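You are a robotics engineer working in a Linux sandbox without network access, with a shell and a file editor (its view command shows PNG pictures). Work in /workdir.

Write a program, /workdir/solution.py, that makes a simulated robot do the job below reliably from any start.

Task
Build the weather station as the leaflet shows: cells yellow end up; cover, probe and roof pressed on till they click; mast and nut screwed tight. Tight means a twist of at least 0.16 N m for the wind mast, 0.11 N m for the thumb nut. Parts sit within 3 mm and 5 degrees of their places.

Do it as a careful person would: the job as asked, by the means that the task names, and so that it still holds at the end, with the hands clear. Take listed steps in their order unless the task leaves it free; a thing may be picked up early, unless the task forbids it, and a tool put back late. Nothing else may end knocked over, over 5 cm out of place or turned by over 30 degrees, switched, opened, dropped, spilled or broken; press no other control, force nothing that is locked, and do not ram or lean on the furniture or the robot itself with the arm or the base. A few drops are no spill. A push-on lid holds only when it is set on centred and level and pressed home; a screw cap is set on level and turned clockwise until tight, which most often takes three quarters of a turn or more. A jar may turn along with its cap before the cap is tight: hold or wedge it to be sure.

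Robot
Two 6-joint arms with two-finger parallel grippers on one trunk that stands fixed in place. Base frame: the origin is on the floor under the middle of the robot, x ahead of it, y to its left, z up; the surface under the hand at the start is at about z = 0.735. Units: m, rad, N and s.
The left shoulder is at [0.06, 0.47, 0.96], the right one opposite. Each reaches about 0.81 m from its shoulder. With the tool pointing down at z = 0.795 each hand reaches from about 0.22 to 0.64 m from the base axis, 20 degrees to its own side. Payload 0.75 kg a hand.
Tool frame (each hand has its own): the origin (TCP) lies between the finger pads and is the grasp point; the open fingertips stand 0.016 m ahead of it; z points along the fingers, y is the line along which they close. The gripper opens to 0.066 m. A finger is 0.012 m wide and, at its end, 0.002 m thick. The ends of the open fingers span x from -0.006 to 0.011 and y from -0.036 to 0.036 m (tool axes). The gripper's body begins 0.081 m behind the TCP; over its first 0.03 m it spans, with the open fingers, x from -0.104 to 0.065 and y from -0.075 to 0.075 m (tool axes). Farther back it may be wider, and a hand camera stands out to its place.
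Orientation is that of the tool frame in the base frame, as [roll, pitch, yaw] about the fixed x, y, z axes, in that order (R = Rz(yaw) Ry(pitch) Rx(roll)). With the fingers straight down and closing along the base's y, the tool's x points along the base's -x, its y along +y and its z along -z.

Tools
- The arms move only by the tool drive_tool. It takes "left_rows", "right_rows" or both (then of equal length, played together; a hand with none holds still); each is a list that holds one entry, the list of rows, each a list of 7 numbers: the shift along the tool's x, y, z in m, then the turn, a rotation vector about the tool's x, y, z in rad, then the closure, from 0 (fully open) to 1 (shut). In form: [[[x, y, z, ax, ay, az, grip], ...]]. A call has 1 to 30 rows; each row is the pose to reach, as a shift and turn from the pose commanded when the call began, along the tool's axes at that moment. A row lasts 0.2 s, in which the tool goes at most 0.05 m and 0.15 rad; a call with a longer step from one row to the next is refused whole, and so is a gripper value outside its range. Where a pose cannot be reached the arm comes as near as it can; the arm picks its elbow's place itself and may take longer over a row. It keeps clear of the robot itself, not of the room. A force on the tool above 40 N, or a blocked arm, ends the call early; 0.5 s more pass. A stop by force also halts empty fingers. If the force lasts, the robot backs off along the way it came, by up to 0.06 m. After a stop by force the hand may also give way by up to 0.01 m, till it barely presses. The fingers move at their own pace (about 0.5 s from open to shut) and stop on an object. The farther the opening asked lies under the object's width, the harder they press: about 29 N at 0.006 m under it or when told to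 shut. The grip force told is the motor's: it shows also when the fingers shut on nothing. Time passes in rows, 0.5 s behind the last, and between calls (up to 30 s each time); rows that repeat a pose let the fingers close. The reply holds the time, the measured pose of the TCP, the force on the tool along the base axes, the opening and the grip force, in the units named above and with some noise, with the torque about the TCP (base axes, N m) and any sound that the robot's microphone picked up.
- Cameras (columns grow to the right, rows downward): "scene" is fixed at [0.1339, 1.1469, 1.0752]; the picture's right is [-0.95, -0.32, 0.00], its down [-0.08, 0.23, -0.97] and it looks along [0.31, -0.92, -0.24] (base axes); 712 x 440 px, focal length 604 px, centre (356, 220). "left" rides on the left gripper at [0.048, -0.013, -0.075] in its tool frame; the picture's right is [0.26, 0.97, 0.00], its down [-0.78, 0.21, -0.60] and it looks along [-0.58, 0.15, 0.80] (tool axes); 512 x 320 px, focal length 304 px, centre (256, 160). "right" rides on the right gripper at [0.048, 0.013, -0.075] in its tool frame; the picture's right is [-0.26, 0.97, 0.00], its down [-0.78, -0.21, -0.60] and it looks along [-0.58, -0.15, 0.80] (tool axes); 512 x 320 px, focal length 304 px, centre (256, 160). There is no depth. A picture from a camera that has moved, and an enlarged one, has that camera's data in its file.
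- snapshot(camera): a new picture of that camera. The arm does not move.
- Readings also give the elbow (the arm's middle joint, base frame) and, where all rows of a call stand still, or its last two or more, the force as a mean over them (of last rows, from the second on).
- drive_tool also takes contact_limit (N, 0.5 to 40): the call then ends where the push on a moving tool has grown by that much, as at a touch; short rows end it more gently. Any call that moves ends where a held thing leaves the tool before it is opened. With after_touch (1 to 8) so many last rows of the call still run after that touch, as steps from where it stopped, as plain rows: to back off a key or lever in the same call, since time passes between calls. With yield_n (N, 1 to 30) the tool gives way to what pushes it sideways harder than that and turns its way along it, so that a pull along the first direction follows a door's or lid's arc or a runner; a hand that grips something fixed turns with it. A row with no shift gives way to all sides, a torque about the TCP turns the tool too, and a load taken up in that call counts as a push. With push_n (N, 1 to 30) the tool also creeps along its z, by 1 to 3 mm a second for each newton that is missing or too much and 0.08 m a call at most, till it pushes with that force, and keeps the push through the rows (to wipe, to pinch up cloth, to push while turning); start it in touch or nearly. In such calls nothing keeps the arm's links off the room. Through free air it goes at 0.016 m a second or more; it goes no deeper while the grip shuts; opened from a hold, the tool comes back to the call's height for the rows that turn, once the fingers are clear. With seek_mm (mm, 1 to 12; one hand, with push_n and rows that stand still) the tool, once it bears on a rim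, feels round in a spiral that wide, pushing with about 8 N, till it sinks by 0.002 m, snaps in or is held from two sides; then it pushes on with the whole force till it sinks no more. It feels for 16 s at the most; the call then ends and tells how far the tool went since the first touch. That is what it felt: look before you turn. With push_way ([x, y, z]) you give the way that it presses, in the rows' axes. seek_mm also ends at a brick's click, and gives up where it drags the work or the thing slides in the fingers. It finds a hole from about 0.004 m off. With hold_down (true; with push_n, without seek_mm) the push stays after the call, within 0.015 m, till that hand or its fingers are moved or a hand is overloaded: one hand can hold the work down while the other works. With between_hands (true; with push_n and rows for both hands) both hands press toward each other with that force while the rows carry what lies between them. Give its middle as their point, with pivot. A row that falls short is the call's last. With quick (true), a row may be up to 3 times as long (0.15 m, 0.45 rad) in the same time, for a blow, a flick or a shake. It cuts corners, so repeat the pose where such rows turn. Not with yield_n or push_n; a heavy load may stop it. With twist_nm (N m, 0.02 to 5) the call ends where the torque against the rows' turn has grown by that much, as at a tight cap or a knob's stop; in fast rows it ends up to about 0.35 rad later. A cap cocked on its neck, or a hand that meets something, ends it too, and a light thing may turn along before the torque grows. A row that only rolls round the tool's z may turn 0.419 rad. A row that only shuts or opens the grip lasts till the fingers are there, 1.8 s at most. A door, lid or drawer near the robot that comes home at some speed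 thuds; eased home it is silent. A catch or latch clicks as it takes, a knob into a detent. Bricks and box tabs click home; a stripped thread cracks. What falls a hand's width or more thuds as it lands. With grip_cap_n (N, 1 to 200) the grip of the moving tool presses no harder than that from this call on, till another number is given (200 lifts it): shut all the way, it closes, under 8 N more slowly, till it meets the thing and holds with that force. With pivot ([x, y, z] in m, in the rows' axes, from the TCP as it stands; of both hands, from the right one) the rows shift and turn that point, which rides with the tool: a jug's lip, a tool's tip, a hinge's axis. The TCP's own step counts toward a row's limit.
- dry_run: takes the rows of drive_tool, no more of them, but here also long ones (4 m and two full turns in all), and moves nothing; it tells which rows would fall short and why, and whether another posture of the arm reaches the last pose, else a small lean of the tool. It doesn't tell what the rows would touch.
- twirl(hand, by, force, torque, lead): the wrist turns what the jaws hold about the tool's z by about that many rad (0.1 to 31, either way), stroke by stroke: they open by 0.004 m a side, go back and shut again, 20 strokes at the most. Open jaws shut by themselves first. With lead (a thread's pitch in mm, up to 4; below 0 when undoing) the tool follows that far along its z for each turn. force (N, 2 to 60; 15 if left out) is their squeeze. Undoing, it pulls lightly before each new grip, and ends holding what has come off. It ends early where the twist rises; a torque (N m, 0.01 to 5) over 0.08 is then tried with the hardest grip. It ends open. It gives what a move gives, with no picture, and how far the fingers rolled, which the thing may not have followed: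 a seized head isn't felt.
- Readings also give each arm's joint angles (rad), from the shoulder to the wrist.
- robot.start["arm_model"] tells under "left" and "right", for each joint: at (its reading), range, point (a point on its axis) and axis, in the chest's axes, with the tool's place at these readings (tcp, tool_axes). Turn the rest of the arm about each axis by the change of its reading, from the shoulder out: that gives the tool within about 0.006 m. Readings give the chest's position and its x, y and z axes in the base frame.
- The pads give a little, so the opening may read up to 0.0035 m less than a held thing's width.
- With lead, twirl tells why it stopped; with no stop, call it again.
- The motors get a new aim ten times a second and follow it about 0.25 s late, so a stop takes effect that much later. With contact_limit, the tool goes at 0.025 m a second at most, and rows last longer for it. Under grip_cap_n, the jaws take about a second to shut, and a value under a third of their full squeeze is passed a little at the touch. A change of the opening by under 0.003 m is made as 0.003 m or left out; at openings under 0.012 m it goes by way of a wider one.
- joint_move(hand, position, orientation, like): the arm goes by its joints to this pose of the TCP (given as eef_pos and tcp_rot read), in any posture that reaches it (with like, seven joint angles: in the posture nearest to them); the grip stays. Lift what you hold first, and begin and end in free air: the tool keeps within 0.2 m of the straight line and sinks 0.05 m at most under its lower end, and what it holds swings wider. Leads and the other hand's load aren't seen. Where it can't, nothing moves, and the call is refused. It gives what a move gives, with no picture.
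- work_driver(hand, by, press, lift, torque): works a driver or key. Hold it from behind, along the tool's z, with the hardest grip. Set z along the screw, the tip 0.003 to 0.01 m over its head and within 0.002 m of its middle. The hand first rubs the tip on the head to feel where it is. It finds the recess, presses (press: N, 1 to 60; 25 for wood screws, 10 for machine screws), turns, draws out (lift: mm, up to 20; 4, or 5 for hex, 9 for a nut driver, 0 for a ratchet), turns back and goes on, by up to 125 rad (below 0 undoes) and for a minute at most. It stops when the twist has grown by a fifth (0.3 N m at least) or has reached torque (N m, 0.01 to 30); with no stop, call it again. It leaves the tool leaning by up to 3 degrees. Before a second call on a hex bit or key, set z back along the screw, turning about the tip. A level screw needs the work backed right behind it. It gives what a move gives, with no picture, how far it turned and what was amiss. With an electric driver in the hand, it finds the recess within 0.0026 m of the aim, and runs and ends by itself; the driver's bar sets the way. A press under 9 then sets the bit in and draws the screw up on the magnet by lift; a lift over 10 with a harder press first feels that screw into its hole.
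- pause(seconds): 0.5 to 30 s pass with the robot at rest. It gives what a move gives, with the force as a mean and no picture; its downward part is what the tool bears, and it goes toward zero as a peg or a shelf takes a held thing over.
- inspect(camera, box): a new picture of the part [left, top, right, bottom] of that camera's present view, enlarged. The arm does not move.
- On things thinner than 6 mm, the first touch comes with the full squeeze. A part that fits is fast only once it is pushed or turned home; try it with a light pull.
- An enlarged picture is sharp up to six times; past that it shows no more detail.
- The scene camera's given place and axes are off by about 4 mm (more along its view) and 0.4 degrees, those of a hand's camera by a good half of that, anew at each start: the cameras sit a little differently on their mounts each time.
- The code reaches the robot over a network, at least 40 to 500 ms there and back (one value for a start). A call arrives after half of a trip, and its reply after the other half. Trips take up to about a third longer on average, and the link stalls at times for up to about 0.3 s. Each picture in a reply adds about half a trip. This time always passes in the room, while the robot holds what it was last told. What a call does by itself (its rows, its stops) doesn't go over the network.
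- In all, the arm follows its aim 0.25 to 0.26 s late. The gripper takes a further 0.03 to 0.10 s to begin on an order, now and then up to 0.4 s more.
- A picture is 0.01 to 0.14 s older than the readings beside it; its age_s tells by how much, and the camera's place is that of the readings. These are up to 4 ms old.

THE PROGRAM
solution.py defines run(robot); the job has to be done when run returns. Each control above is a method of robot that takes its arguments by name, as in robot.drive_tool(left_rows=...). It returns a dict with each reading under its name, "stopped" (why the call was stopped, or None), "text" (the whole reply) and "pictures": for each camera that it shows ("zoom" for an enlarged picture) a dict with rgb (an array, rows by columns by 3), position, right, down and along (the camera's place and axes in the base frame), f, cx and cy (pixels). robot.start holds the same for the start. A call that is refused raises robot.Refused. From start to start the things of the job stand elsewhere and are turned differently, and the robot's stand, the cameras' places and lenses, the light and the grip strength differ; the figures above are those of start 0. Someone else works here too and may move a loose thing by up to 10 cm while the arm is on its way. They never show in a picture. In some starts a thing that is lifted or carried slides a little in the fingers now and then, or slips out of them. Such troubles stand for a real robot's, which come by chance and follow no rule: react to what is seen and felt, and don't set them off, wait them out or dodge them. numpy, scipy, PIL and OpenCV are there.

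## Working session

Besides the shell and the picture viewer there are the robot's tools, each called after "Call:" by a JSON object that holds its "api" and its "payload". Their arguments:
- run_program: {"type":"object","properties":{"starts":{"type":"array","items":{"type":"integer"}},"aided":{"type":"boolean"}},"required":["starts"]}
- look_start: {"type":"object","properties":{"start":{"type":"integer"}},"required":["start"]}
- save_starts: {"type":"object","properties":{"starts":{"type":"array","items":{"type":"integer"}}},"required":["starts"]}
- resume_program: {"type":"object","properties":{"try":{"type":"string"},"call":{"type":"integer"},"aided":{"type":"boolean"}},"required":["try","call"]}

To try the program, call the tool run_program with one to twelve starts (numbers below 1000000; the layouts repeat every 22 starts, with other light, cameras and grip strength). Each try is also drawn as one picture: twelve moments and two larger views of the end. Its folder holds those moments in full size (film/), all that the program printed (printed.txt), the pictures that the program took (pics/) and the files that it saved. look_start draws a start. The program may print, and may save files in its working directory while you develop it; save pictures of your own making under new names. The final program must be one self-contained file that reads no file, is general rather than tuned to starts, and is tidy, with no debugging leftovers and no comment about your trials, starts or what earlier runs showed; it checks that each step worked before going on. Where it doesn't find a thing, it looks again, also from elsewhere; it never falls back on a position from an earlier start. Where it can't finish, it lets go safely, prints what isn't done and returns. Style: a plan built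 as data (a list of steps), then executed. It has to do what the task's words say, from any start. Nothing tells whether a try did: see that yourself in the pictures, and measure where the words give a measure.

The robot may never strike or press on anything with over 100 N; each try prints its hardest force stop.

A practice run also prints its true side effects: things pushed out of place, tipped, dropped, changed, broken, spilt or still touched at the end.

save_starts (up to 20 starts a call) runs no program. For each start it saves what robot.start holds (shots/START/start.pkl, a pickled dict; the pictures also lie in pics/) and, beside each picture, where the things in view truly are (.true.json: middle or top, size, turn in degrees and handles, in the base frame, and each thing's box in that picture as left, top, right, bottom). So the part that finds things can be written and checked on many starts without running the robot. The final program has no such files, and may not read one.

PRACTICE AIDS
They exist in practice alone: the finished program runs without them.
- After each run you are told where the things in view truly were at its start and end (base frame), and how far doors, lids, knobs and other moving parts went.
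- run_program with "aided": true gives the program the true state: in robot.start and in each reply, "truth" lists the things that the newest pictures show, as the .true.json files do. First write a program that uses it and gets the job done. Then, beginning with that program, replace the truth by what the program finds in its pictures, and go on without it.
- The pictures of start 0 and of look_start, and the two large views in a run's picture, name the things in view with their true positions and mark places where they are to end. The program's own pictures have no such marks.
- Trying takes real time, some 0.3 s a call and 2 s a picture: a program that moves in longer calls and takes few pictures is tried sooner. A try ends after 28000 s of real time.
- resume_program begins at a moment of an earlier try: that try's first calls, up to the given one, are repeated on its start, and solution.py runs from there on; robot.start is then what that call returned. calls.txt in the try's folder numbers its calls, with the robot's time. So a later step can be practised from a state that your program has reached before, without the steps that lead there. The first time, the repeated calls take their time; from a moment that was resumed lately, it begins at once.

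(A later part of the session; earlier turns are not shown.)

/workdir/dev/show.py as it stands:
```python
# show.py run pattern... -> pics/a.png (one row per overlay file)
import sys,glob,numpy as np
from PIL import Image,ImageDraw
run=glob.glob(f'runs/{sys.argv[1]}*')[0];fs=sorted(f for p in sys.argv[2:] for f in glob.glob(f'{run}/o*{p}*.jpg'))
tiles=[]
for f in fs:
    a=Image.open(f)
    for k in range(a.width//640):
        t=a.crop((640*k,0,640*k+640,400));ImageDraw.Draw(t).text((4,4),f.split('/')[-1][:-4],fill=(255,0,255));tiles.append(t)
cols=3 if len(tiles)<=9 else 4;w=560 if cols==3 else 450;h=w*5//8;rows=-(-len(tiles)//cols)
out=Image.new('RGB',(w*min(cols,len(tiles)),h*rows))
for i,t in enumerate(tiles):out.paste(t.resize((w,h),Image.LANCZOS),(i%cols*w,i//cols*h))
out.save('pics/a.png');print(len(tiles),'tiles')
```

```bash
cd /workdir && grep -v swoop runs/021_start3/log.txt | cut -c1-180 | awk '/ low /{n++; if($0!~/f 0.00 push -?[01]\./)print; next}{print}'; tail -5 runs/021_start3/printed.txt
```

```text
examine louvre (1.0, 210) 0.71 [-0.4 -0.  -0. ]mm [-0.2  1.4  0.9]deg
hold left 10.00 Style(tilt=0.17453292519943295, roll=0, span=52, low=2, azimuth=None, along=None, endwise=False) 0.10 direct
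pre (1.0, 118) 0.86 [-0.6 -1.1  1. ]mm [-0.  0.  0.]deg
at [ 0.2  0.2 -0. ]mm [ 0.1  0.  -0.1]deg
width 50.60 52 [ 0.  -0.   0.2]mm [ 0.1  0.1 -0.1]deg
lifted 50.60
== checkpoint 401 hover louvre t=506
measure (0.8475336322869955, 189) (0.953125, 61) in hand [0.4 0.3 0. ]mm [-0.2 -0.1  0.4]deg base [-0.  -0.3 -0.1]mm [ 0.  0. -0.]deg host [ 0.1  0.  -0.2]mm [-0.2  0.4  0. ]deg
offset [ 1.8  2.7 62. ]
== checkpoint 408 measured t=530
aligned [ 0.4 -0.1 53.5]
    low [0.1 0.8] 46.60 f -0.00 push -0.90 F [ 7.35 -0.1   4.3 ]
    low [0.6 0.6] 42.00 f -0.00 push 1.18 F [-2.25 -0.75  4.4 ]
    low [-0.1 -0.8] 11.80 f -0.00 push 0.05 F [ 2.02 -0.71  4.3 ]
    low [-0.3 -1.5] -0.00 f 0.00 push 5.13 F [ 2.88 -0.75  9.9 ]
lowered True [ 0.5 -1.1 -0. ]
after (0.9313725490196079, 95) [ 1.3 -0.8 -0.3]mm [  1.3  -1.2 -25.1]deg
== checkpoint 429 done t=611
examine louvre (1.0, 211) 0.78 [ 0.9 -1.6 -2.2]mm [ 0.1  1.3 -1.4]deg
hold left 10.00 Style(tilt=0.17453292519943295, roll=0, span=52, low=2, azimuth=None, along=None, endwise=False) 0.13 direct
pre (0.9568965517241379, 111) 0.86 [-0.4  1.   1.6]mm [-0. -0. -0.]deg
at [-0.1  0.1 -1. ]mm [-0.2  0.1  0. ]deg
width 50.10 52 [0.1 0.3 0.4]mm [-0.1  0.   0.2]deg
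lifted 50.10
== checkpoint 444 hover louvre t=659
measure (0.8416289592760181, 186) (0.9454545454545454, 52) in hand [0.5 0.5 0.4]mm [-0.3  0.1 -0.3]deg base [-0.1  0.1  0.1]mm [-0.  0.  0.]deg host [ 0.3 -0.2 -0.3]mm [ 0.3  1.1 -
offset [-6.7  2.4 47.7]
== checkpoint 450 measured t=683
aligned [ 0.3  0.1 38.1]
    low [0.9 0.4] 33.60 f 0.00 push 2.08 F [ 2.07 -0.48  6.1 ]
    low [-2.4  2.1] 23.80 f 4.58 push 1.56 F [ 2.41 -0.27  5.6 ]
    low [-0.4 -0.8] 1.10 f -0.00 push 0.43 F [ 1.5  -0.71  4.7 ]
    low [-0.5 -0.7] 0.20 f 0.00 push 2.68 F [-2.98 -0.33  6.4 ]
    low [ 0.1 -0.7] 0.00 f 5.18 push 8.34 F [-7.63 -0.99 11.5 ]
lowered True [ 1.3 -1.1  0.1]
after (0.9444444444444444, 119) [ 1.4 -0.4  0.3]mm [ 0.6 -1.6 10. ]deg
== checkpoint 492 done t=890
examine louvre (0.9351851851851852, 202) 0.77 [ 0.4 -1.  -1.6]mm [-0.1  0.7  1.2]deg
hold left 0.00 Style(tilt=0.0, roll=0, span=52, low=2, azimuth=None, along=None, endwise=False) 0.22 direct
pre (1.0, 105) 0.87 [-0.4 -0.5  1.8]mm [-0. -0.  0.]deg
at [-0.5 -0.3 -0.3]mm [-0.1 -0.2  0.1]deg
width 51.00 52 [-0.7 -0.4 -0.1]mm [-0.  -0.1 -0. ]deg
lifted 51.00
== checkpoint 509 hover louvre t=942
measure (0.7903930131004366, 181) (0.8823529411764706, 30) in hand [-1.3 -1.  -0.6]mm [1.1 1.1 0. ]deg base [-0.5 -0.3 -0.1]mm [-0.  0. -0.]deg host [ 0.2  0.1 -0.7]mm [ 0.3  1.  -
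offset [-3.7  3.  36.1]
== checkpoint 517 measured t=973
aligned [-0.2 -0.6 26. ]
    low [-0.2 -0. ] 15.70 f -0.00 push 0.57 F [ 4.27 -0.08  3.9 ]
    low [-0.2  0.5] 1.70 f 0.00 push 2.93 F [-1.02 -0.63  5.9 ]
    low [0.2 0.4] 1.50 f 2.93 push 7.35 F [14.86 -0.5  12.8 ]
    low [0.3 0.1] 1.30 f 9.85 push 15.09 F [10.93 -0.22 20.  ]
lowered True [ 1.4 -1.4  1.4]
after (0.921875, 118) [ 2.3 -0.3  1.4]mm [  5.2  -1.7 150.3]deg
== checkpoint 532 done t=1038
examine roof (1.0, 169) 0.94 [ 0.8 -2.2 -0.8]mm [ 1.3 -1.   0.9]deg
hold left 10.00 Style(tilt=0.17453292519943295, roll=0, span=52, low=2, azimuth=None, along=None, endwise=False) 0.12 direct
pre (0.9887640449438202, 88) 0.96 [0.3 0.7 0.5]mm [-0. -0. -0.]deg
at [-0.2  0.6  0.3]mm [-0.1 -0.1  0.2]deg
width 51.00 52 [0.3 0.1 0.8]mm [ 0.  -0.1  0.1]deg
lifted 51.00
== checkpoint 548 hover roof t=1085
measure (0.8217821782178217, 166) (0.7647058823529411, 13) in hand [0.2 0.5 0.4]mm [-0.1 -0.3  0.8]deg base [0.1 0.4 0.2]mm [ 0. -0.  0.]deg host [ 0.4 -0.3 -0.6]mm [ 0.3  0.6 -0. 
offset [-2.8  2.1 24.6]
== checkpoint 555 measured t=1116
aligned [-0.1 -0.4 12.4]
    low [-0.5  0.1] 7.40 f -0.00 push 0.94 F [ 1.96 -0.99  5.  ]
    low [ 0.3 -0.3] 3.60 f 0.00 push 2.01 F [10.23 -0.5   8.1 ]
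    low [ 0.5 -0.3] 3.40 f 4.51 push 7.41 F [-4.71 -1.75 11.  ]
    low [ 0.4 -0.1] 3.30 f 9.91 push 12.47 F [-2.08  0.08 16.5 ]
  [566] {} None heard: snap
    low [-0.3  0.1] 1.80 f 14.97 push 18.61 F [14.7   0.15 25.4 ]
lowered True [ 0.3 -0.6  1.8]
after (0.896551724137931, 130) [-0.9 -0.2  2.4]mm [ 11.   -0.6 173.9]deg
== checkpoint 571 done t=1184
examine tube (1.0, 136) 0.92 [-0.5  0.5 -0.1]mm [0.  0.  2.7]deg
hold right 20.00 Style(tilt=0.3490658503988659, roll=0, span=34, low=42, azimuth=None, along=None, endwise=False) 0.14 direct
pre (1.0, 58) 0.87 [ 0.   0.1 -0.2]mm [ 0.  -0.1 -0. ]deg
at [-0.5 -0.4  0.8]mm [-0.1  0.1 -0. ]deg
width 32.90 34 [-0.6 -0.5  1.3]mm [ 0.1  0.1 -0.2]deg
lifted 32.90
== checkpoint 584 hover tube t=1220
measure (0.7651515151515151, 101) (0.8076923076923077, 63) in hand [0.5 0.6 0.4]mm [-0.2  0.2 -0.6]deg base [ 0.6 -0.4 -0.4]mm [-0.  -0.  -0.1]deg host [ 0.6 -0.4 -0.4]mm [-0.  -0.
offset [-0.4  0.2 32.7]
== checkpoint 591 measured t=1246
aligned [ 0.2 -0.4 20.4]
    low [-0.5 -0.6] 15.60 f -0.00 push -0.09 F [-9.36 -0.98  3.1 ]
    low [0.4 0.4] 14.60 f -0.00 push -0.39 F [2.61 1.07 4.3 ]
    low [-0.  0.] 11.70 f -0.00 push -1.15 F [ 3.38 -0.5   3.5 ]
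    low [0.3 0.2] 5.20 f -0.00 push 0.81 F [0.85 0.07 4.8 ]
    low [-0.3  0.6] -0.20 f -0.00 push 1.94 F [-0.94 -0.64  5.6 ]
    low [0.  0.8] -0.30 f 0.00 push 2.53 F [ 3.23 -0.52  6.9 ]
    low [0.2 0.8] -0.40 f 5.03 push 6.83 F [-9.95 -0.6   9.9 ]
lowered True [-0.6 -0.2 -0.4]
after (0.7936507936507936, 50) [-0.2  0.8 -0.8]mm [  -0.4   -0.5 -179. ]deg
== checkpoint 610 done t=1307
examine funnel (0.7267080745341615, 117) 0.84 [0.9 1.1 1.4]mm [ 0.5 -3.3 -6.9]deg
hold right 20.00 Style(tilt=0.3490658503988659, roll=0, span=52, low=21, azimuth=None, along=None, endwise=False) 0.14 direct
pre (0.9213483146067416, 82) 0.65 [ 0.3 -0.3 -0.2]mm [0. 0. 0.]deg
at [-0.1  0.2  0. ]mm [-0.1 -0.   0.1]deg
width 50.80 52 [-0.3  0.4  0. ]mm [ 0.2 -0.1 -0. ]deg
lifted 50.80
== checkpoint 629 hover funnel t=1359
measure (0.5614973262032086, 105) (0.7761194029850746, 52) in hand [-0.5  2.   0.2]mm [-2.4 -1.1  0.5]deg base [-0.  -0.4 -0.8]mm [ 0.1  0.  -0.1]deg host [0.2 0.  0.7]mm [-0.3 -0.
offset [-2.5  2.8 17.4]
== checkpoint 635 measured t=1385
aligned [-0.1  0.2 13. ]
    low [0.1 0.4] 7.90 f -0.00 push 0.71 F [ 2.31 -0.7   4.7 ]
    low [-0.3  1.1] 0.30 f -0.00 push -0.22 F [ 2.4 -0.9  4. ]
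    low [-0.6  1.4] -1.10 f -0.00 push 0.02 F [5.51 0.22 4.7 ]
    low [-0.6  2. ] -1.10 f 0.00 push 2.09 F [ 5.67 -0.05  6.8 ]
    low [-1.4  3.4] -1.50 f 4.59 push 6.99 F [16.26  0.65 13.5 ]
lowered True [ 3.4  1.7 -1.4]
after (0.7165354330708661, 91) [-1.1 -0.2 -1.4]mm [-0.1  0.6 19.8]deg
== checkpoint 651 done t=1454
examine mast (0.8134328358208955, 109) 0.73 [ 0.1  1.4 -0.9]mm [-0.1  0.3  1.6]deg
hold right 35.00 Style(tilt=0.6108652381980153, roll=0, span=18, low=80, azimuth=None, along=None, endwise=False) 0.39 direct
pre (0.8636363636363636, 38) 0.00 [ 0.3 -0.2 -0.3]mm [0.  0.1 0. ]deg
at [-0.2 -0.4  0.5]mm [ 0.2  0.3 -0.1]deg
width 16.60 18 [ 0.3 -0.5  1.1]mm [ 0.2  0.2 -0.1]deg
lifted 16.60
== checkpoint 667 hover mast t=1497
== checkpoint 671 under t=1509
```

```bash
cd /workdir && sed -n '/checkpoint 450/,/checkpoint 492/p' runs/021_start3/log.txt | cut -c1-130 | head -42; python3 dev/show.py 021 0555_hover done_roof hover_funnel look_funnel under
```

```text
== checkpoint 450 measured t=683
    swoop [0.8 1.4 0.9] [ 3.   2.  -7.9 -1.6  4.8  1.2]
    swoop [0.5 2.1 0.1] [  2.    5.  -12.4  -3.4   6.6   0.4]
    swoop [ 0.1  0.2 -0.9] [  1.5   4.5 -13.6  -3.    7.8   0.5]
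aligned [ 0.3  0.1 38.1]
    low [-0.1  0.5] 36.10 f 0.00 push 0.61 F [-0.87 -0.31  3.4 ]
    low [0.4 0.6] 34.90 f 0.00 push 1.02 F [ 2.37 -1.35  4.6 ]
    low [0.2 0.9] 33.70 f 0.00 push 0.68 F [-3.91  0.03  3.4 ]
    low [0.9 0.4] 33.60 f 0.00 push 2.08 F [ 2.07 -0.48  6.1 ]
    low [-2.4  2.1] 23.80 f 4.58 push 1.56 F [ 2.41 -0.27  5.6 ]
    low [0.4 0. ] 17.00 f 0.00 push 0.75 F [ 1.35 -0.46  4.6 ]
    low [ 0.2 -0.3] 10.70 f 0.00 push 0.56 F [ 0.54 -0.49  4.5 ]
    low [-0.1 -0.5] 5.20 f 0.00 push 0.16 F [ 1.55 -0.21  4.4 ]
    low [-0.2 -0.5] 3.70 f 0.00 push 0.01 F [ 0.83 -0.19  4.2 ]
    low [-0.1 -0.6] 3.20 f 0.00 push 0.68 F [ 1.04 -0.53  4.9 ]
    low [-0.1 -0.6] 2.80 f 0.00 push 0.12 F [ 0.73 -0.6   4.3 ]
    low [-0.5 -0.7] 2.10 f 0.00 push 0.14 F [ 2.19 -0.87  4.5 ]
    low [-0.5 -0.8] 1.30 f 0.00 push -0.49 F [ 0.79 -0.33  3.7 ]
    low [-0.4 -0.8] 1.10 f -0.00 push 0.43 F [ 1.5  -0.71  4.7 ]
    low [-0.6 -0.6] 0.70 f 0.00 push 1.25 F [ 1.31 -0.59  5.5 ]
    low [-0.5 -0.7] 0.30 f 0.00 push 1.21 F [ 0.85 -0.41  5.4 ]
    low [-0.5 -0.7] 0.30 f 0.00 push 0.04 F [-1.82 -0.67  3.9 ]
    low [-0.5 -0.7] 0.30 f 0.00 push 0.60 F [-2.39 -0.9   4.4 ]
    low [-0.5 -0.7] 0.30 f 0.00 push 1.64 F [-1.84 -0.44  5.5 ]
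    low [-0.5 -0.7] 0.30 f 0.00 push 1.20 F [-2.39 -0.9   5.  ]
    low [-0.5 -0.7] 0.30 f 0.00 push 1.16 F [-2.06 -0.1   5.  ]
    low [-0.5 -0.7] 0.30 f 0.00 push 1.55 F [-1.93 -0.5   5.4 ]
    low [-0.5 -0.7] 0.30 f 0.00 push 0.45 F [-1.92 -0.14  4.3 ]
    low [-0.5 -0.7] 0.30 f 0.00 push 0.91 F [-1.61 -1.01  4.8 ]
    low [-0.5 -0.7] 0.30 f 0.00 push 1.28 F [-3.01 -0.46  5.  ]
    low [-0.5 -0.7] 0.30 f 0.00 push 0.56 F [-2.02  0.03  4.4 ]
    low [-0.5 -0.7] 0.30 f 0.00 push 0.74 F [-3.5 -1.   4.4]
    low [-0.5 -0.7] 0.30 f 0.00 push 1.06 F [-2.82  0.36  4.8 ]
    low [-0.5 -0.7] 0.30 f 0.00 push 0.28 F [-3.03 -0.24  4.  ]
    low [-0.5 -0.7] 0.30 f 0.00 push 1.38 F [-3.81 -1.08  5.  ]
    low [-0.5 -0.7] 0.20 f 0.00 push 1.17 F [-2.97 -0.91  4.9 ]
    low [-0.5 -0.7] 0.20 f 0.00 push 1.94 F [-1.82 -0.67  5.8 ]
    low [-0.5 -0.7] 0.20 f 0.00 push 2.68 F [-2.98 -0.33  6.4 ]
    low [ 0.1 -0.7] 0.00 f 5.18 push 8.34 F [-7.63 -0.99 11.5 ]
lowered True [ 1.3 -1.1  0.1]
after (0.9444444444444444, 119) [ 1.4 -0.4  0.3]mm [ 0.6 -1.6 10. ]deg
== checkpoint 492 done t=890
12 tiles
```

View /workdir/pics/a.png

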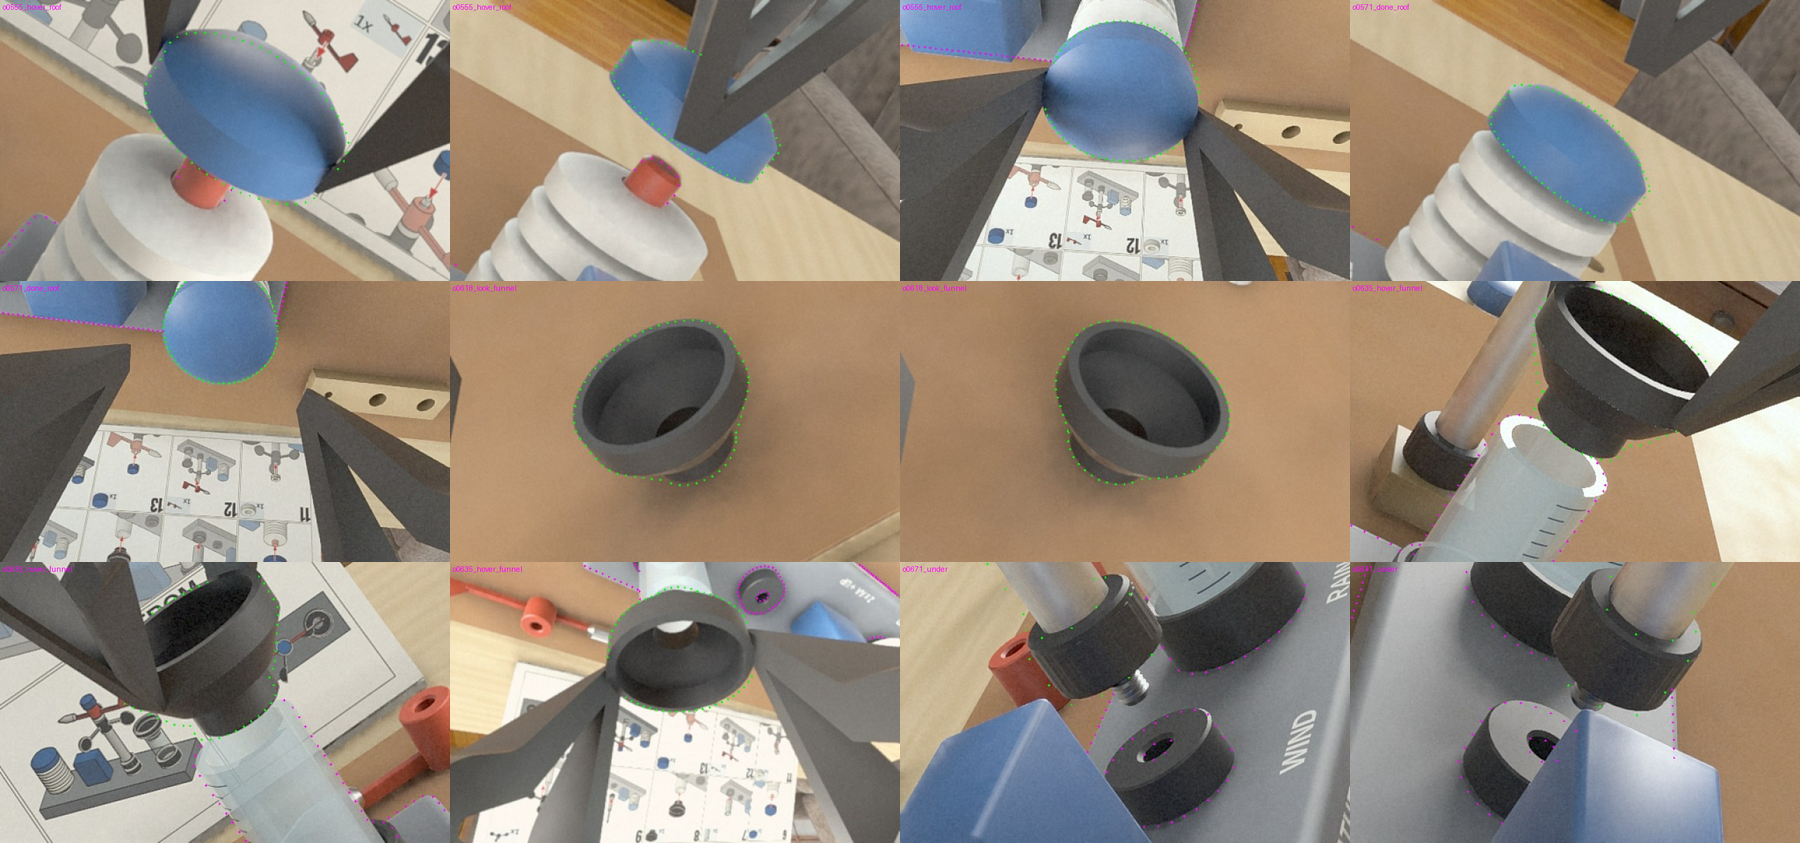

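```bash
cd /workdir; ls; wc -l src/*.py dev/*.py; ls runs | tail -30
```

```text
dev
pics
runs
shots
solution.py
src
start0
t1.py
t2.py
   177 src/a_base.py
   173 src/b_shapes.py
   230 src/c_fit.py
   133 src/d_calib.py
   275 src/e_search.py
   217 src/f_arm.py
    97 src/g_room.py
   198 src/h_grasp.py
   170 src/i_bench.py
    35 src/j_plan.py
   161 src/k_build.py
     7 dev/build.py
    23 dev/cal.py
    22 dev/col.py
    15 dev/crop.py
    18 dev/dbg.py
    13 dev/dbg2.py
    14 dev/det.py
     9 dev/e1.py
    16 dev/e2.py
    10 dev/e3.py
     7 dev/e4.py
    15 dev/e5.py
    35 dev/fing.py
    42 dev/fit1.py
    59 dev/found.py
    17 dev/fr.py
     9 dev/fr2.py
    18 dev/grip.py
    63 dev/harness.py
    14 dev/kin.py
    20 dev/lib.py
    28 dev/lib0.py
     9 dev/mot.py
    23 dev/ortho.py
    17 dev/own.py
    16 dev/plan.py
    79 dev/sfm.py
   108 dev/shapefit.py
    10 dev/sheet.py
    13 dev/show.py
    12 dev/t_exp.py
     2 dev/t_stock.py
    16 dev/why.py
    30 dev/x_common.py
  2675 total
002_start0
003_start0
004_start0
004_start1
005_start0
006_start0
007_start1
008_start0
008_start11
008_start14
008_start16
008_start18
008_start2
008_start7
009_start1
009_start7
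010_start1
011_start1
012_start1
013_start1
013_start3
014_start3
015_start3
016_start3
017_start3
018_start3
019_start3
020_start3
021_start3
```

```bash
cd /workdir; cat src/a_base.py src/b_shapes.py
```

```text
"""Builds the weather station of the leaflet with two arms.

The hands first survey the table; the same pictures calibrate both arms.  Every
part is a small solid model that is fitted to the pictures, whether it lies on
the table, sits in a hand or is already in place.  PLAN lists the steps.

Poses are 4x4 matrices in the calibrated base frame; units are m, rad, N and s.
"""
import functools
import itertools
import math
from dataclasses import dataclass, field

import cv2
import numpy as np
from scipy import ndimage
from scipy.spatial import ConvexHull, cKDTree
from scipy.spatial.transform import Rotation

MM = 0.001
DEG = math.pi / 180
UP = np.array([0.0, 0.0, 1.0])
HANDS = ("left", "right")


class Trouble(Exception):
    """A step did not work out; the message says why."""


# ------------------------------------------------------------------ geometry

def rot_x(a):
    c, s = math.cos(a), math.sin(a)
    return np.array([[1, 0, 0], [0, c, -s], [0, s, c]])


def rot_y(a):
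    c, s = math.cos(a), math.sin(a)
    return np.array([[c, 0, s], [0, 1, 0], [-s, 0, c]])


def rot_z(a):
    c, s = math.cos(a), math.sin(a)
    return np.array([[c, -s, 0], [s, c, 0], [0, 0, 1]])


def rot(vector):
    return cv2.Rodrigues(np.asarray(vector, float))[0]


def rotvec(matrix):
    return Rotation.from_matrix(matrix).as_rotvec()


def pose(position=(0, 0, 0), rotation=None):
    T = np.eye(4)
    T[:3, 3] = position
    if rotation is not None:
        T[:3, :3] = rotation
    return T


def inv(T):
    return pose(-T[:3, :3].T @ T[:3, 3], T[:3, :3].T)


def apply(T, points):
    return np.asarray(points) @ T[:3, :3].T + T[:3, 3]


def shifted(T, shift):
    T = T.copy()
    T[..., :3, 3] += shift
    return T


def turned(T, vector, about):
    """T turned by a rotation vector about a point."""
    R = rot(vector)
    return pose(about + R @ (T[:3, 3] - about), R @ T[:3, :3])


def between(A, B, share):
    turn = rotvec(B[:3, :3] @ A[:3, :3].T)
    return pose(A[:3, 3] + share * (B[:3, 3] - A[:3, 3]), rot(share * turn) @ A[:3, :3])


def difference(A, B):
    """The shift and the turn that lead from pose A to pose B."""
    return np.r_[B[:3, 3] - A[:3, 3], rotvec(B[:3, :3] @ A[:3, :3].T)]


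def norm(v):
    return float(np.linalg.norm(v))


def unit(v):
    return np.asarray(v, float) / max(norm(v), 1e-12)


def swing(a, b):
    """The shortest rotation vector that takes direction a to direction b."""
    axis = np.cross(a, b)
    if norm(axis) < 1e-9:
        axis = np.cross(a, [0.6, 0.8, 0.0]) if np.dot(a, b) < 0 else axis
    return unit(axis) * math.atan2(norm(np.cross(a, b)), np.dot(a, b))


def wrap(angle):
    return (angle + math.pi) % (2 * math.pi) - math.pi


def heading(v):
    return math.atan2(v[1], v[0])


def lean(T):
    """The angle between a pose's z axis and the vertical."""
    return math.acos(np.clip(T[2, 2], -1, 1))


def pointing(azimuth, tilt=0.0, roll=0.0):
    """Tool axes: fingers down, then tipped by `tilt` toward `azimuth`."""
    return rot_z(azimuth) @ rot_y(math.pi - tilt) @ rot_z(roll)


def skew(v):
    S = np.zeros(v.shape[:-1] + (3, 3))
    S[..., 0, 1], S[..., 0, 2], S[..., 1, 2] = -v[..., 2], v[..., 1], -v[..., 0]
    return S - np.swapaxes(S, -1, -2)


# ---------------------------------------------------------------- kinematics

UPPER_ARM, FOREARM, WRIST, ELBOW_OFFSET = 0.30594, 0.3, 0.1997, 0.1974
# The part of each joint's range that is used; it keeps off the singular postures.
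JOINT_LOW = np.array([-2.4, -1.2, 0.30, -2.3, 0.20, -2.95])
JOINT_HIGH = np.array([2.4, 1.19, 2.7, 2.3, 2.12, 2.95])
FULL_OPENING = 0.066


def arm_points(shoulder, q):
    """Elbow, wrist centre and forearm axes at joint angles q."""
    A, upper, fore = rot_z(q[0]), q[1] + ELBOW_OFFSET, q[1] + q[2]
    elbow = shoulder + UPPER_ARM * A @ [math.sin(upper), 0, math.cos(upper)]
    wrist = elbow + FOREARM * A @ [math.sin(fore), 0, math.cos(fore)]
    return elbow, wrist, A @ rot_y(fore)


def forward(shoulder, q):
    _, wrist, R = arm_points(shoulder, q)
    R = R @ rot_z(q[3]) @ rot_y(q[4]) @ rot_z(q[5])
    return pose(wrist + WRIST * R[:, 2], R)


def inverse(shoulder, T):
    """Elbow-up joint angles for one pose or an array of them; beyond its reach the arm comes out straight."""
    x, y, z = np.moveaxis(T[..., :3, 3] - WRIST * T[..., :3, 2] - shoulder, -1, 0)
    out, base = np.hypot(x, y), np.arctan2(y, x)
    span = np.hypot(out, z)
    upper = np.arctan2(out, z) - np.arccos(np.minimum((UPPER_ARM ** 2 + span ** 2 - FOREARM ** 2) / (2 * UPPER_ARM * span), 1))
    fore = np.arctan2(out - UPPER_ARM * np.sin(upper), z - UPPER_ARM * np.cos(upper))
    (cb, cf), (sb, sf), (ex, ey, ez) = np.cos([base, fore]), np.sin([base, fore]), np.moveaxis(T[..., :3, :3], (-2, -1), (0, 1))
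    ahead = cb * ex + sb * ey
    u, v, w = cf * ahead[2] - sf * ez[2], cb * ey[2] - sb * ex[2], sf * ahead + cf * ez
    return np.stack([base, upper - ELBOW_OFFSET, fore - upper + ELBOW_OFFSET,
                     np.arctan2(v, u), np.arctan2(np.hypot(u, v), w[2]), np.arctan2(w[1], -w[0])], -1)


def joint_margin(q):
    return np.minimum(q - JOINT_LOW, JOINT_HIGH - q).min(-1)


def camera_pose(picture):
    axes = np.array([picture["right"], picture["down"], picture["along"]], float).T
    u, _, vt = np.linalg.svd(axes)
    return pose(picture["position"], u @ vt)


# -------------------------------------------------------------------- shapes

class Piece:
    """A convex solid, or (with `facing`) a flat mark seen from that side only."""

    def __init__(self, points, colour, facing=None):
        self.points, self.colour, self.facing = np.asarray(points, float), colour, facing
        self.middle = (self.points.min(0) + self.points.max(0)) / 2
        self.radius = np.linalg.norm(self.points - self.middle, axis=1).max()
        if facing is None:
            self.hull = ConvexHull(self.points)
            self.planes = np.unique(np.round(self.hull.equations, 6), axis=0)

    def entry(self, origin, rays):
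        """How far along each ray the solid begins; infinite where the ray misses it."""
        slope = rays @ self.planes[:, :3].T
        slope[np.abs(slope) < 1e-12] = 1e-12
        depth = -(self.planes[:, :3] @ origin + self.planes[:, 3]) / slope
        near, far = np.where(slope < 0, depth, 0).max(1), np.where(slope > 0, depth, np.inf).min(1)
        return np.where(near < far, near, np.inf)

    def distance(self, points):
        return (points @ self.planes[:, :3].T + self.planes[:, 3]).max(-1)

    def skin(self, spacing):
        """Points spread over the surface."""
        points = []
        for a, b, c in self.points[self.hull.simplices]:
            n, m = (math.ceil(norm(side) / spacing) + 1 for side in (b - a, c - a))
            u, v = np.meshgrid(np.linspace(0, 1, n), np.linspace(0, 1, m))
            inside = u + v <= 1 + 1e-9
            points.append(a + np.outer(u[inside], b - a) + np.outer(v[inside], c - a))
        points = np.vstack(points)
        return points[np.unique(np.round(points / spacing), axis=0, return_index=True)[1]]


def circle(radius, z, sides=40):
    a = np.linspace(0, 2 * math.pi, sides, endpoint=False)
    return np.c_[radius * np.cos(a), radius * np.sin(a), np.full(sides, z)]


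def lathe(colour, *profile, at=(0, 0, 0), axes=np.eye(3), sides=40):
    """A turned piece from (radius, height) pairs; all in mm."""
    return Piece((np.vstack([circle(r, z, sides) for r, z in profile]) @ axes.T + at) * MM, colour)


def block(colour, xs, ys, zs, axes=np.eye(3)):
    return Piece(np.array(list(itertools.product(xs, ys, zs))) @ axes.T * MM, colour)


def loft(colour, *layers):
    """A piece through rectangles, each given as (height, x range, y range) in mm."""
    return Piece(np.array([(x, y, z) for z, xs, ys in layers for x in xs for y in ys]) * MM, colour)


def rounded(colour, half_x, half_y, corner, *profile):
    """A box with round corners from (inset, height) pairs in mm."""
    rings = [circle(corner - inset, z, 16) @ rot_z(11.25 * DEG) for inset, z in profile]
    return Piece(np.vstack([c + np.sign(c) * [half_x - corner, half_y - corner, 0] for c in rings]) * MM, colour)


def hole(radius, z, at=(0, 0, 0), facing=1):
    return Piece((circle(radius, z, 24) + at) * MM, "shade", facing * UP)


class Shape:
    def __init__(self, *pieces):
        self.pieces = pieces
        self.solids = [p for p in pieces if p.facing is None]
        self.points = np.vstack([p.points for p in self.solids])
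        self.middle = (self.points.min(0) + self.points.max(0)) / 2
        self.radius = np.linalg.norm(self.points - self.middle, axis=1).max()
        self.height = self.points[:, 2].max()

    def skin(self):
        return np.vstack([p.skin(3 * MM if p.radius < 0.1 else p.radius / 25) for p in self.solids])

    def distance(self, points):
        """How far points lie outside the shape (rather too little); below zero inside."""
        return np.min([p.distance(points) for p in self.solids], 0)


def rotor_pieces():
    yield from (lathe("black", (10.8, 0), (10.8, 30)), hole(4.6, 30))
    cup = [(13.2 * math.cos(a), 13.2 * math.sin(a) - 1.2) for a in np.radians([0, 20, 40, 60, 78])]
    for A in (rot_z(k * 120 * DEG) for k in range(3)):
        yield block("black", (9, 39), (-1.7, 1.7), (12.1, 15.5), A)
        yield lathe("black", *cup, at=A @ [50.1, 0, 13.8], axes=A @ rot_x(90 * DEG), sides=20)


def vane_pieces():
    fin = ((-51.7, 0.7), (-51.7, 12.6), (-68.6, 39), (-88, 39), (-81.7, 0.7))
    return (lathe("red", (11, 0), (11, 22.7)), hole(4.6, 22.7),
            block("red", (-51.7, 43.1), (-2.2, 2.2), (2.2, 6.7)),
            lathe("steel", (2.2, 43.1), (4.8, 47.1), (4.8, 59.7), (0.5, 78),
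                  at=(0, 0, 4.5), axes=rot_y(90 * DEG), sides=16),
            Piece(np.array([(x, y, z) for x, z in fin for y in (-1, 1)]) * MM, "red"))


# The sockets' places along the base, in mm.
TEMP, HOLDER, WIND, RAIN, CELL_STEP = -110, -35, 35, 110, 9.27

# Each shape stands upright on its origin.
SHAPES = {
    "cell": Shape(lathe("black", (7, 0), (7, 35)), lathe("yellow", (7, 35), (7, 47.6))),
    "cover": Shape(rounded("blue", 23.3, 13.7, 3, (0, 0), (0, 53), (1.5, 55))),
    "probe": Shape(lathe("red", (6.8, 10), (6.8, 70), (5.3, 72)), lathe("steel", (2.8, 0), (2.8, 10), sides=20)),
    "louvre": Shape(lathe("white", (26, 0), (26, 8.1), (9, 13)), hole(7.5, 13)),
    "roof": Shape(lathe("blue", (26, 0), (26, 11), (20, 14.5), (11, 18), (2, 19))),
    "tube": Shape(lathe("grey", (17, 0), (17, 70))),
    "funnel": Shape(lathe("black", (13.5, 0), (13.5, 8.5)),
                    lathe("black", (17.7, 8.5), (17.7, 13), (26, 21.5), (26, 31))),
    "mast": Shape(lathe("black", (13.8, 10), (13.8, 26)), lathe("steel", (9, 26), (9, 97.5)),
                  lathe("steel", (4, 97.5), (4, 167), (3, 170))),
    "rotor": Shape(*rotor_pieces()),
    "ring": Shape(lathe("white", (10.2, 0), (11, 0.8), (11, 7.2), (10.2, 8)), hole(4.3, 8)),
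    "vane": Shape(*vane_pieces()),
    "nut": Shape(lathe("blue", (13, 0), (13, 13.2), (11, 16))),
    "base": Shape(rounded("grey", 150, 42.4, 4, (0, 0), (0, 24), (2, 26)),
                  lathe("black", (14.8, 26), (14.8, 37.5), at=(TEMP, 0, 0)), hole(3, 37.5, (TEMP, 0, 0)),
                  block("black", (HOLDER - 19.5, HOLDER + 19.5), (-10.3, 10.3), (26, 60)),
                  hole(7.25, 60, (HOLDER - CELL_STEP, 0, 0)), hole(7.25, 60, (HOLDER + CELL_STEP, 0, 0)),
                  lathe("black", (14.8, 26), (14.8, 37.5), at=(WIND, 0, 0)), hole(3.9, 37.5, (WIND, 0, 0)),
                  lathe("black", (21.4, 26), (21.4, 43.5), at=(RAIN, 0, 0))),
    # The mat and what belongs to it share one origin, under the base's middle.
    "mat": Shape(block("mat", (-430, 430), (-150, 150), (-9, 0))),
    "rack": Shape(block("wood", (-337, -193), (71, 109), (0, 19))),
    "stand": Shape(block("wood", (208, 242), (-17, 17), (0, 15))),
    "peg": Shape(lathe("wood", (3.5, 0), (3.5, 14), at=(176, 105, 0), sides=8)),
    "leaflet": Shape(loft("paper", (-9, (-235, 235), (168, 337)), (270, (-235, 235), (329, 337)))),
}
MAT_THICKNESS = 9 * MM
# Parts that may stand in a holder on the mat: the holder, and the part's place there in mm.
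HOMES = {"probe": ("rack", (-215, 90, 6)), "mast": ("stand", (225, 0, 5)), "vane": ("peg", (176, 105, 0))}
HOLDERS = [holder for holder, _ in HOMES.values()]

FINGER_TIP = ((16, (-1.1, 8.8), (0, 1.7)), (-44, (-21.8, 20.6), (5.4, 28.5)))
FINGER_ROOT = ((-41, (-20, 20), (5, 27)), (-48, (-22, 28), (5, 31)), (-56, (-24, 31), (5.5, 34)),
               (-66, (-24, 30), (6, 37)), (-82, (-22, 20), (7, 42)))
HAND_BODY = (block("black", (-20, 22), (-75, 75), (-112, -80)),
             block("black", (-35, 35), (-35, 35), (-235, -105)),
             loft("black", (-85, (-104, -60), (-23, 23)), (-140, (-112, -20), (-23, 23))),
             loft("black", (-70, (40, 66), (-30, 30)), (-100, (20, 66), (-30, 30))))
LIMB = Shape(block("black", (-36, 36), (-36, 36), (-30, 330)))


def fingers(colour, width, *lofts):
    """Both fingers' pieces at an opening in mm."""
    return [loft(colour, *[(z, xs, [side * (y + width / 2) for y in ys]) for z, xs, ys in layers])
            for layers in lofts for side in (1, -1)]


@functools.cache
def hand_shape(width):
    """The gripper in its tool frame at an opening in whole mm."""
    return Shape(*fingers("black", width, FINGER_TIP, FINGER_ROOT), *HAND_BODY)


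class Thing:
    """A shape at a pose T."""

    def __init__(self, kind, T, shape=None):
        self.kind, self.T, self.shape = kind, T, shape or SHAPES[kind]

    @property
    def middle(self):
        return apply(self.T, self.shape.middle)

    def at(self, T):
        return Thing(self.kind, T, self.shape)
```

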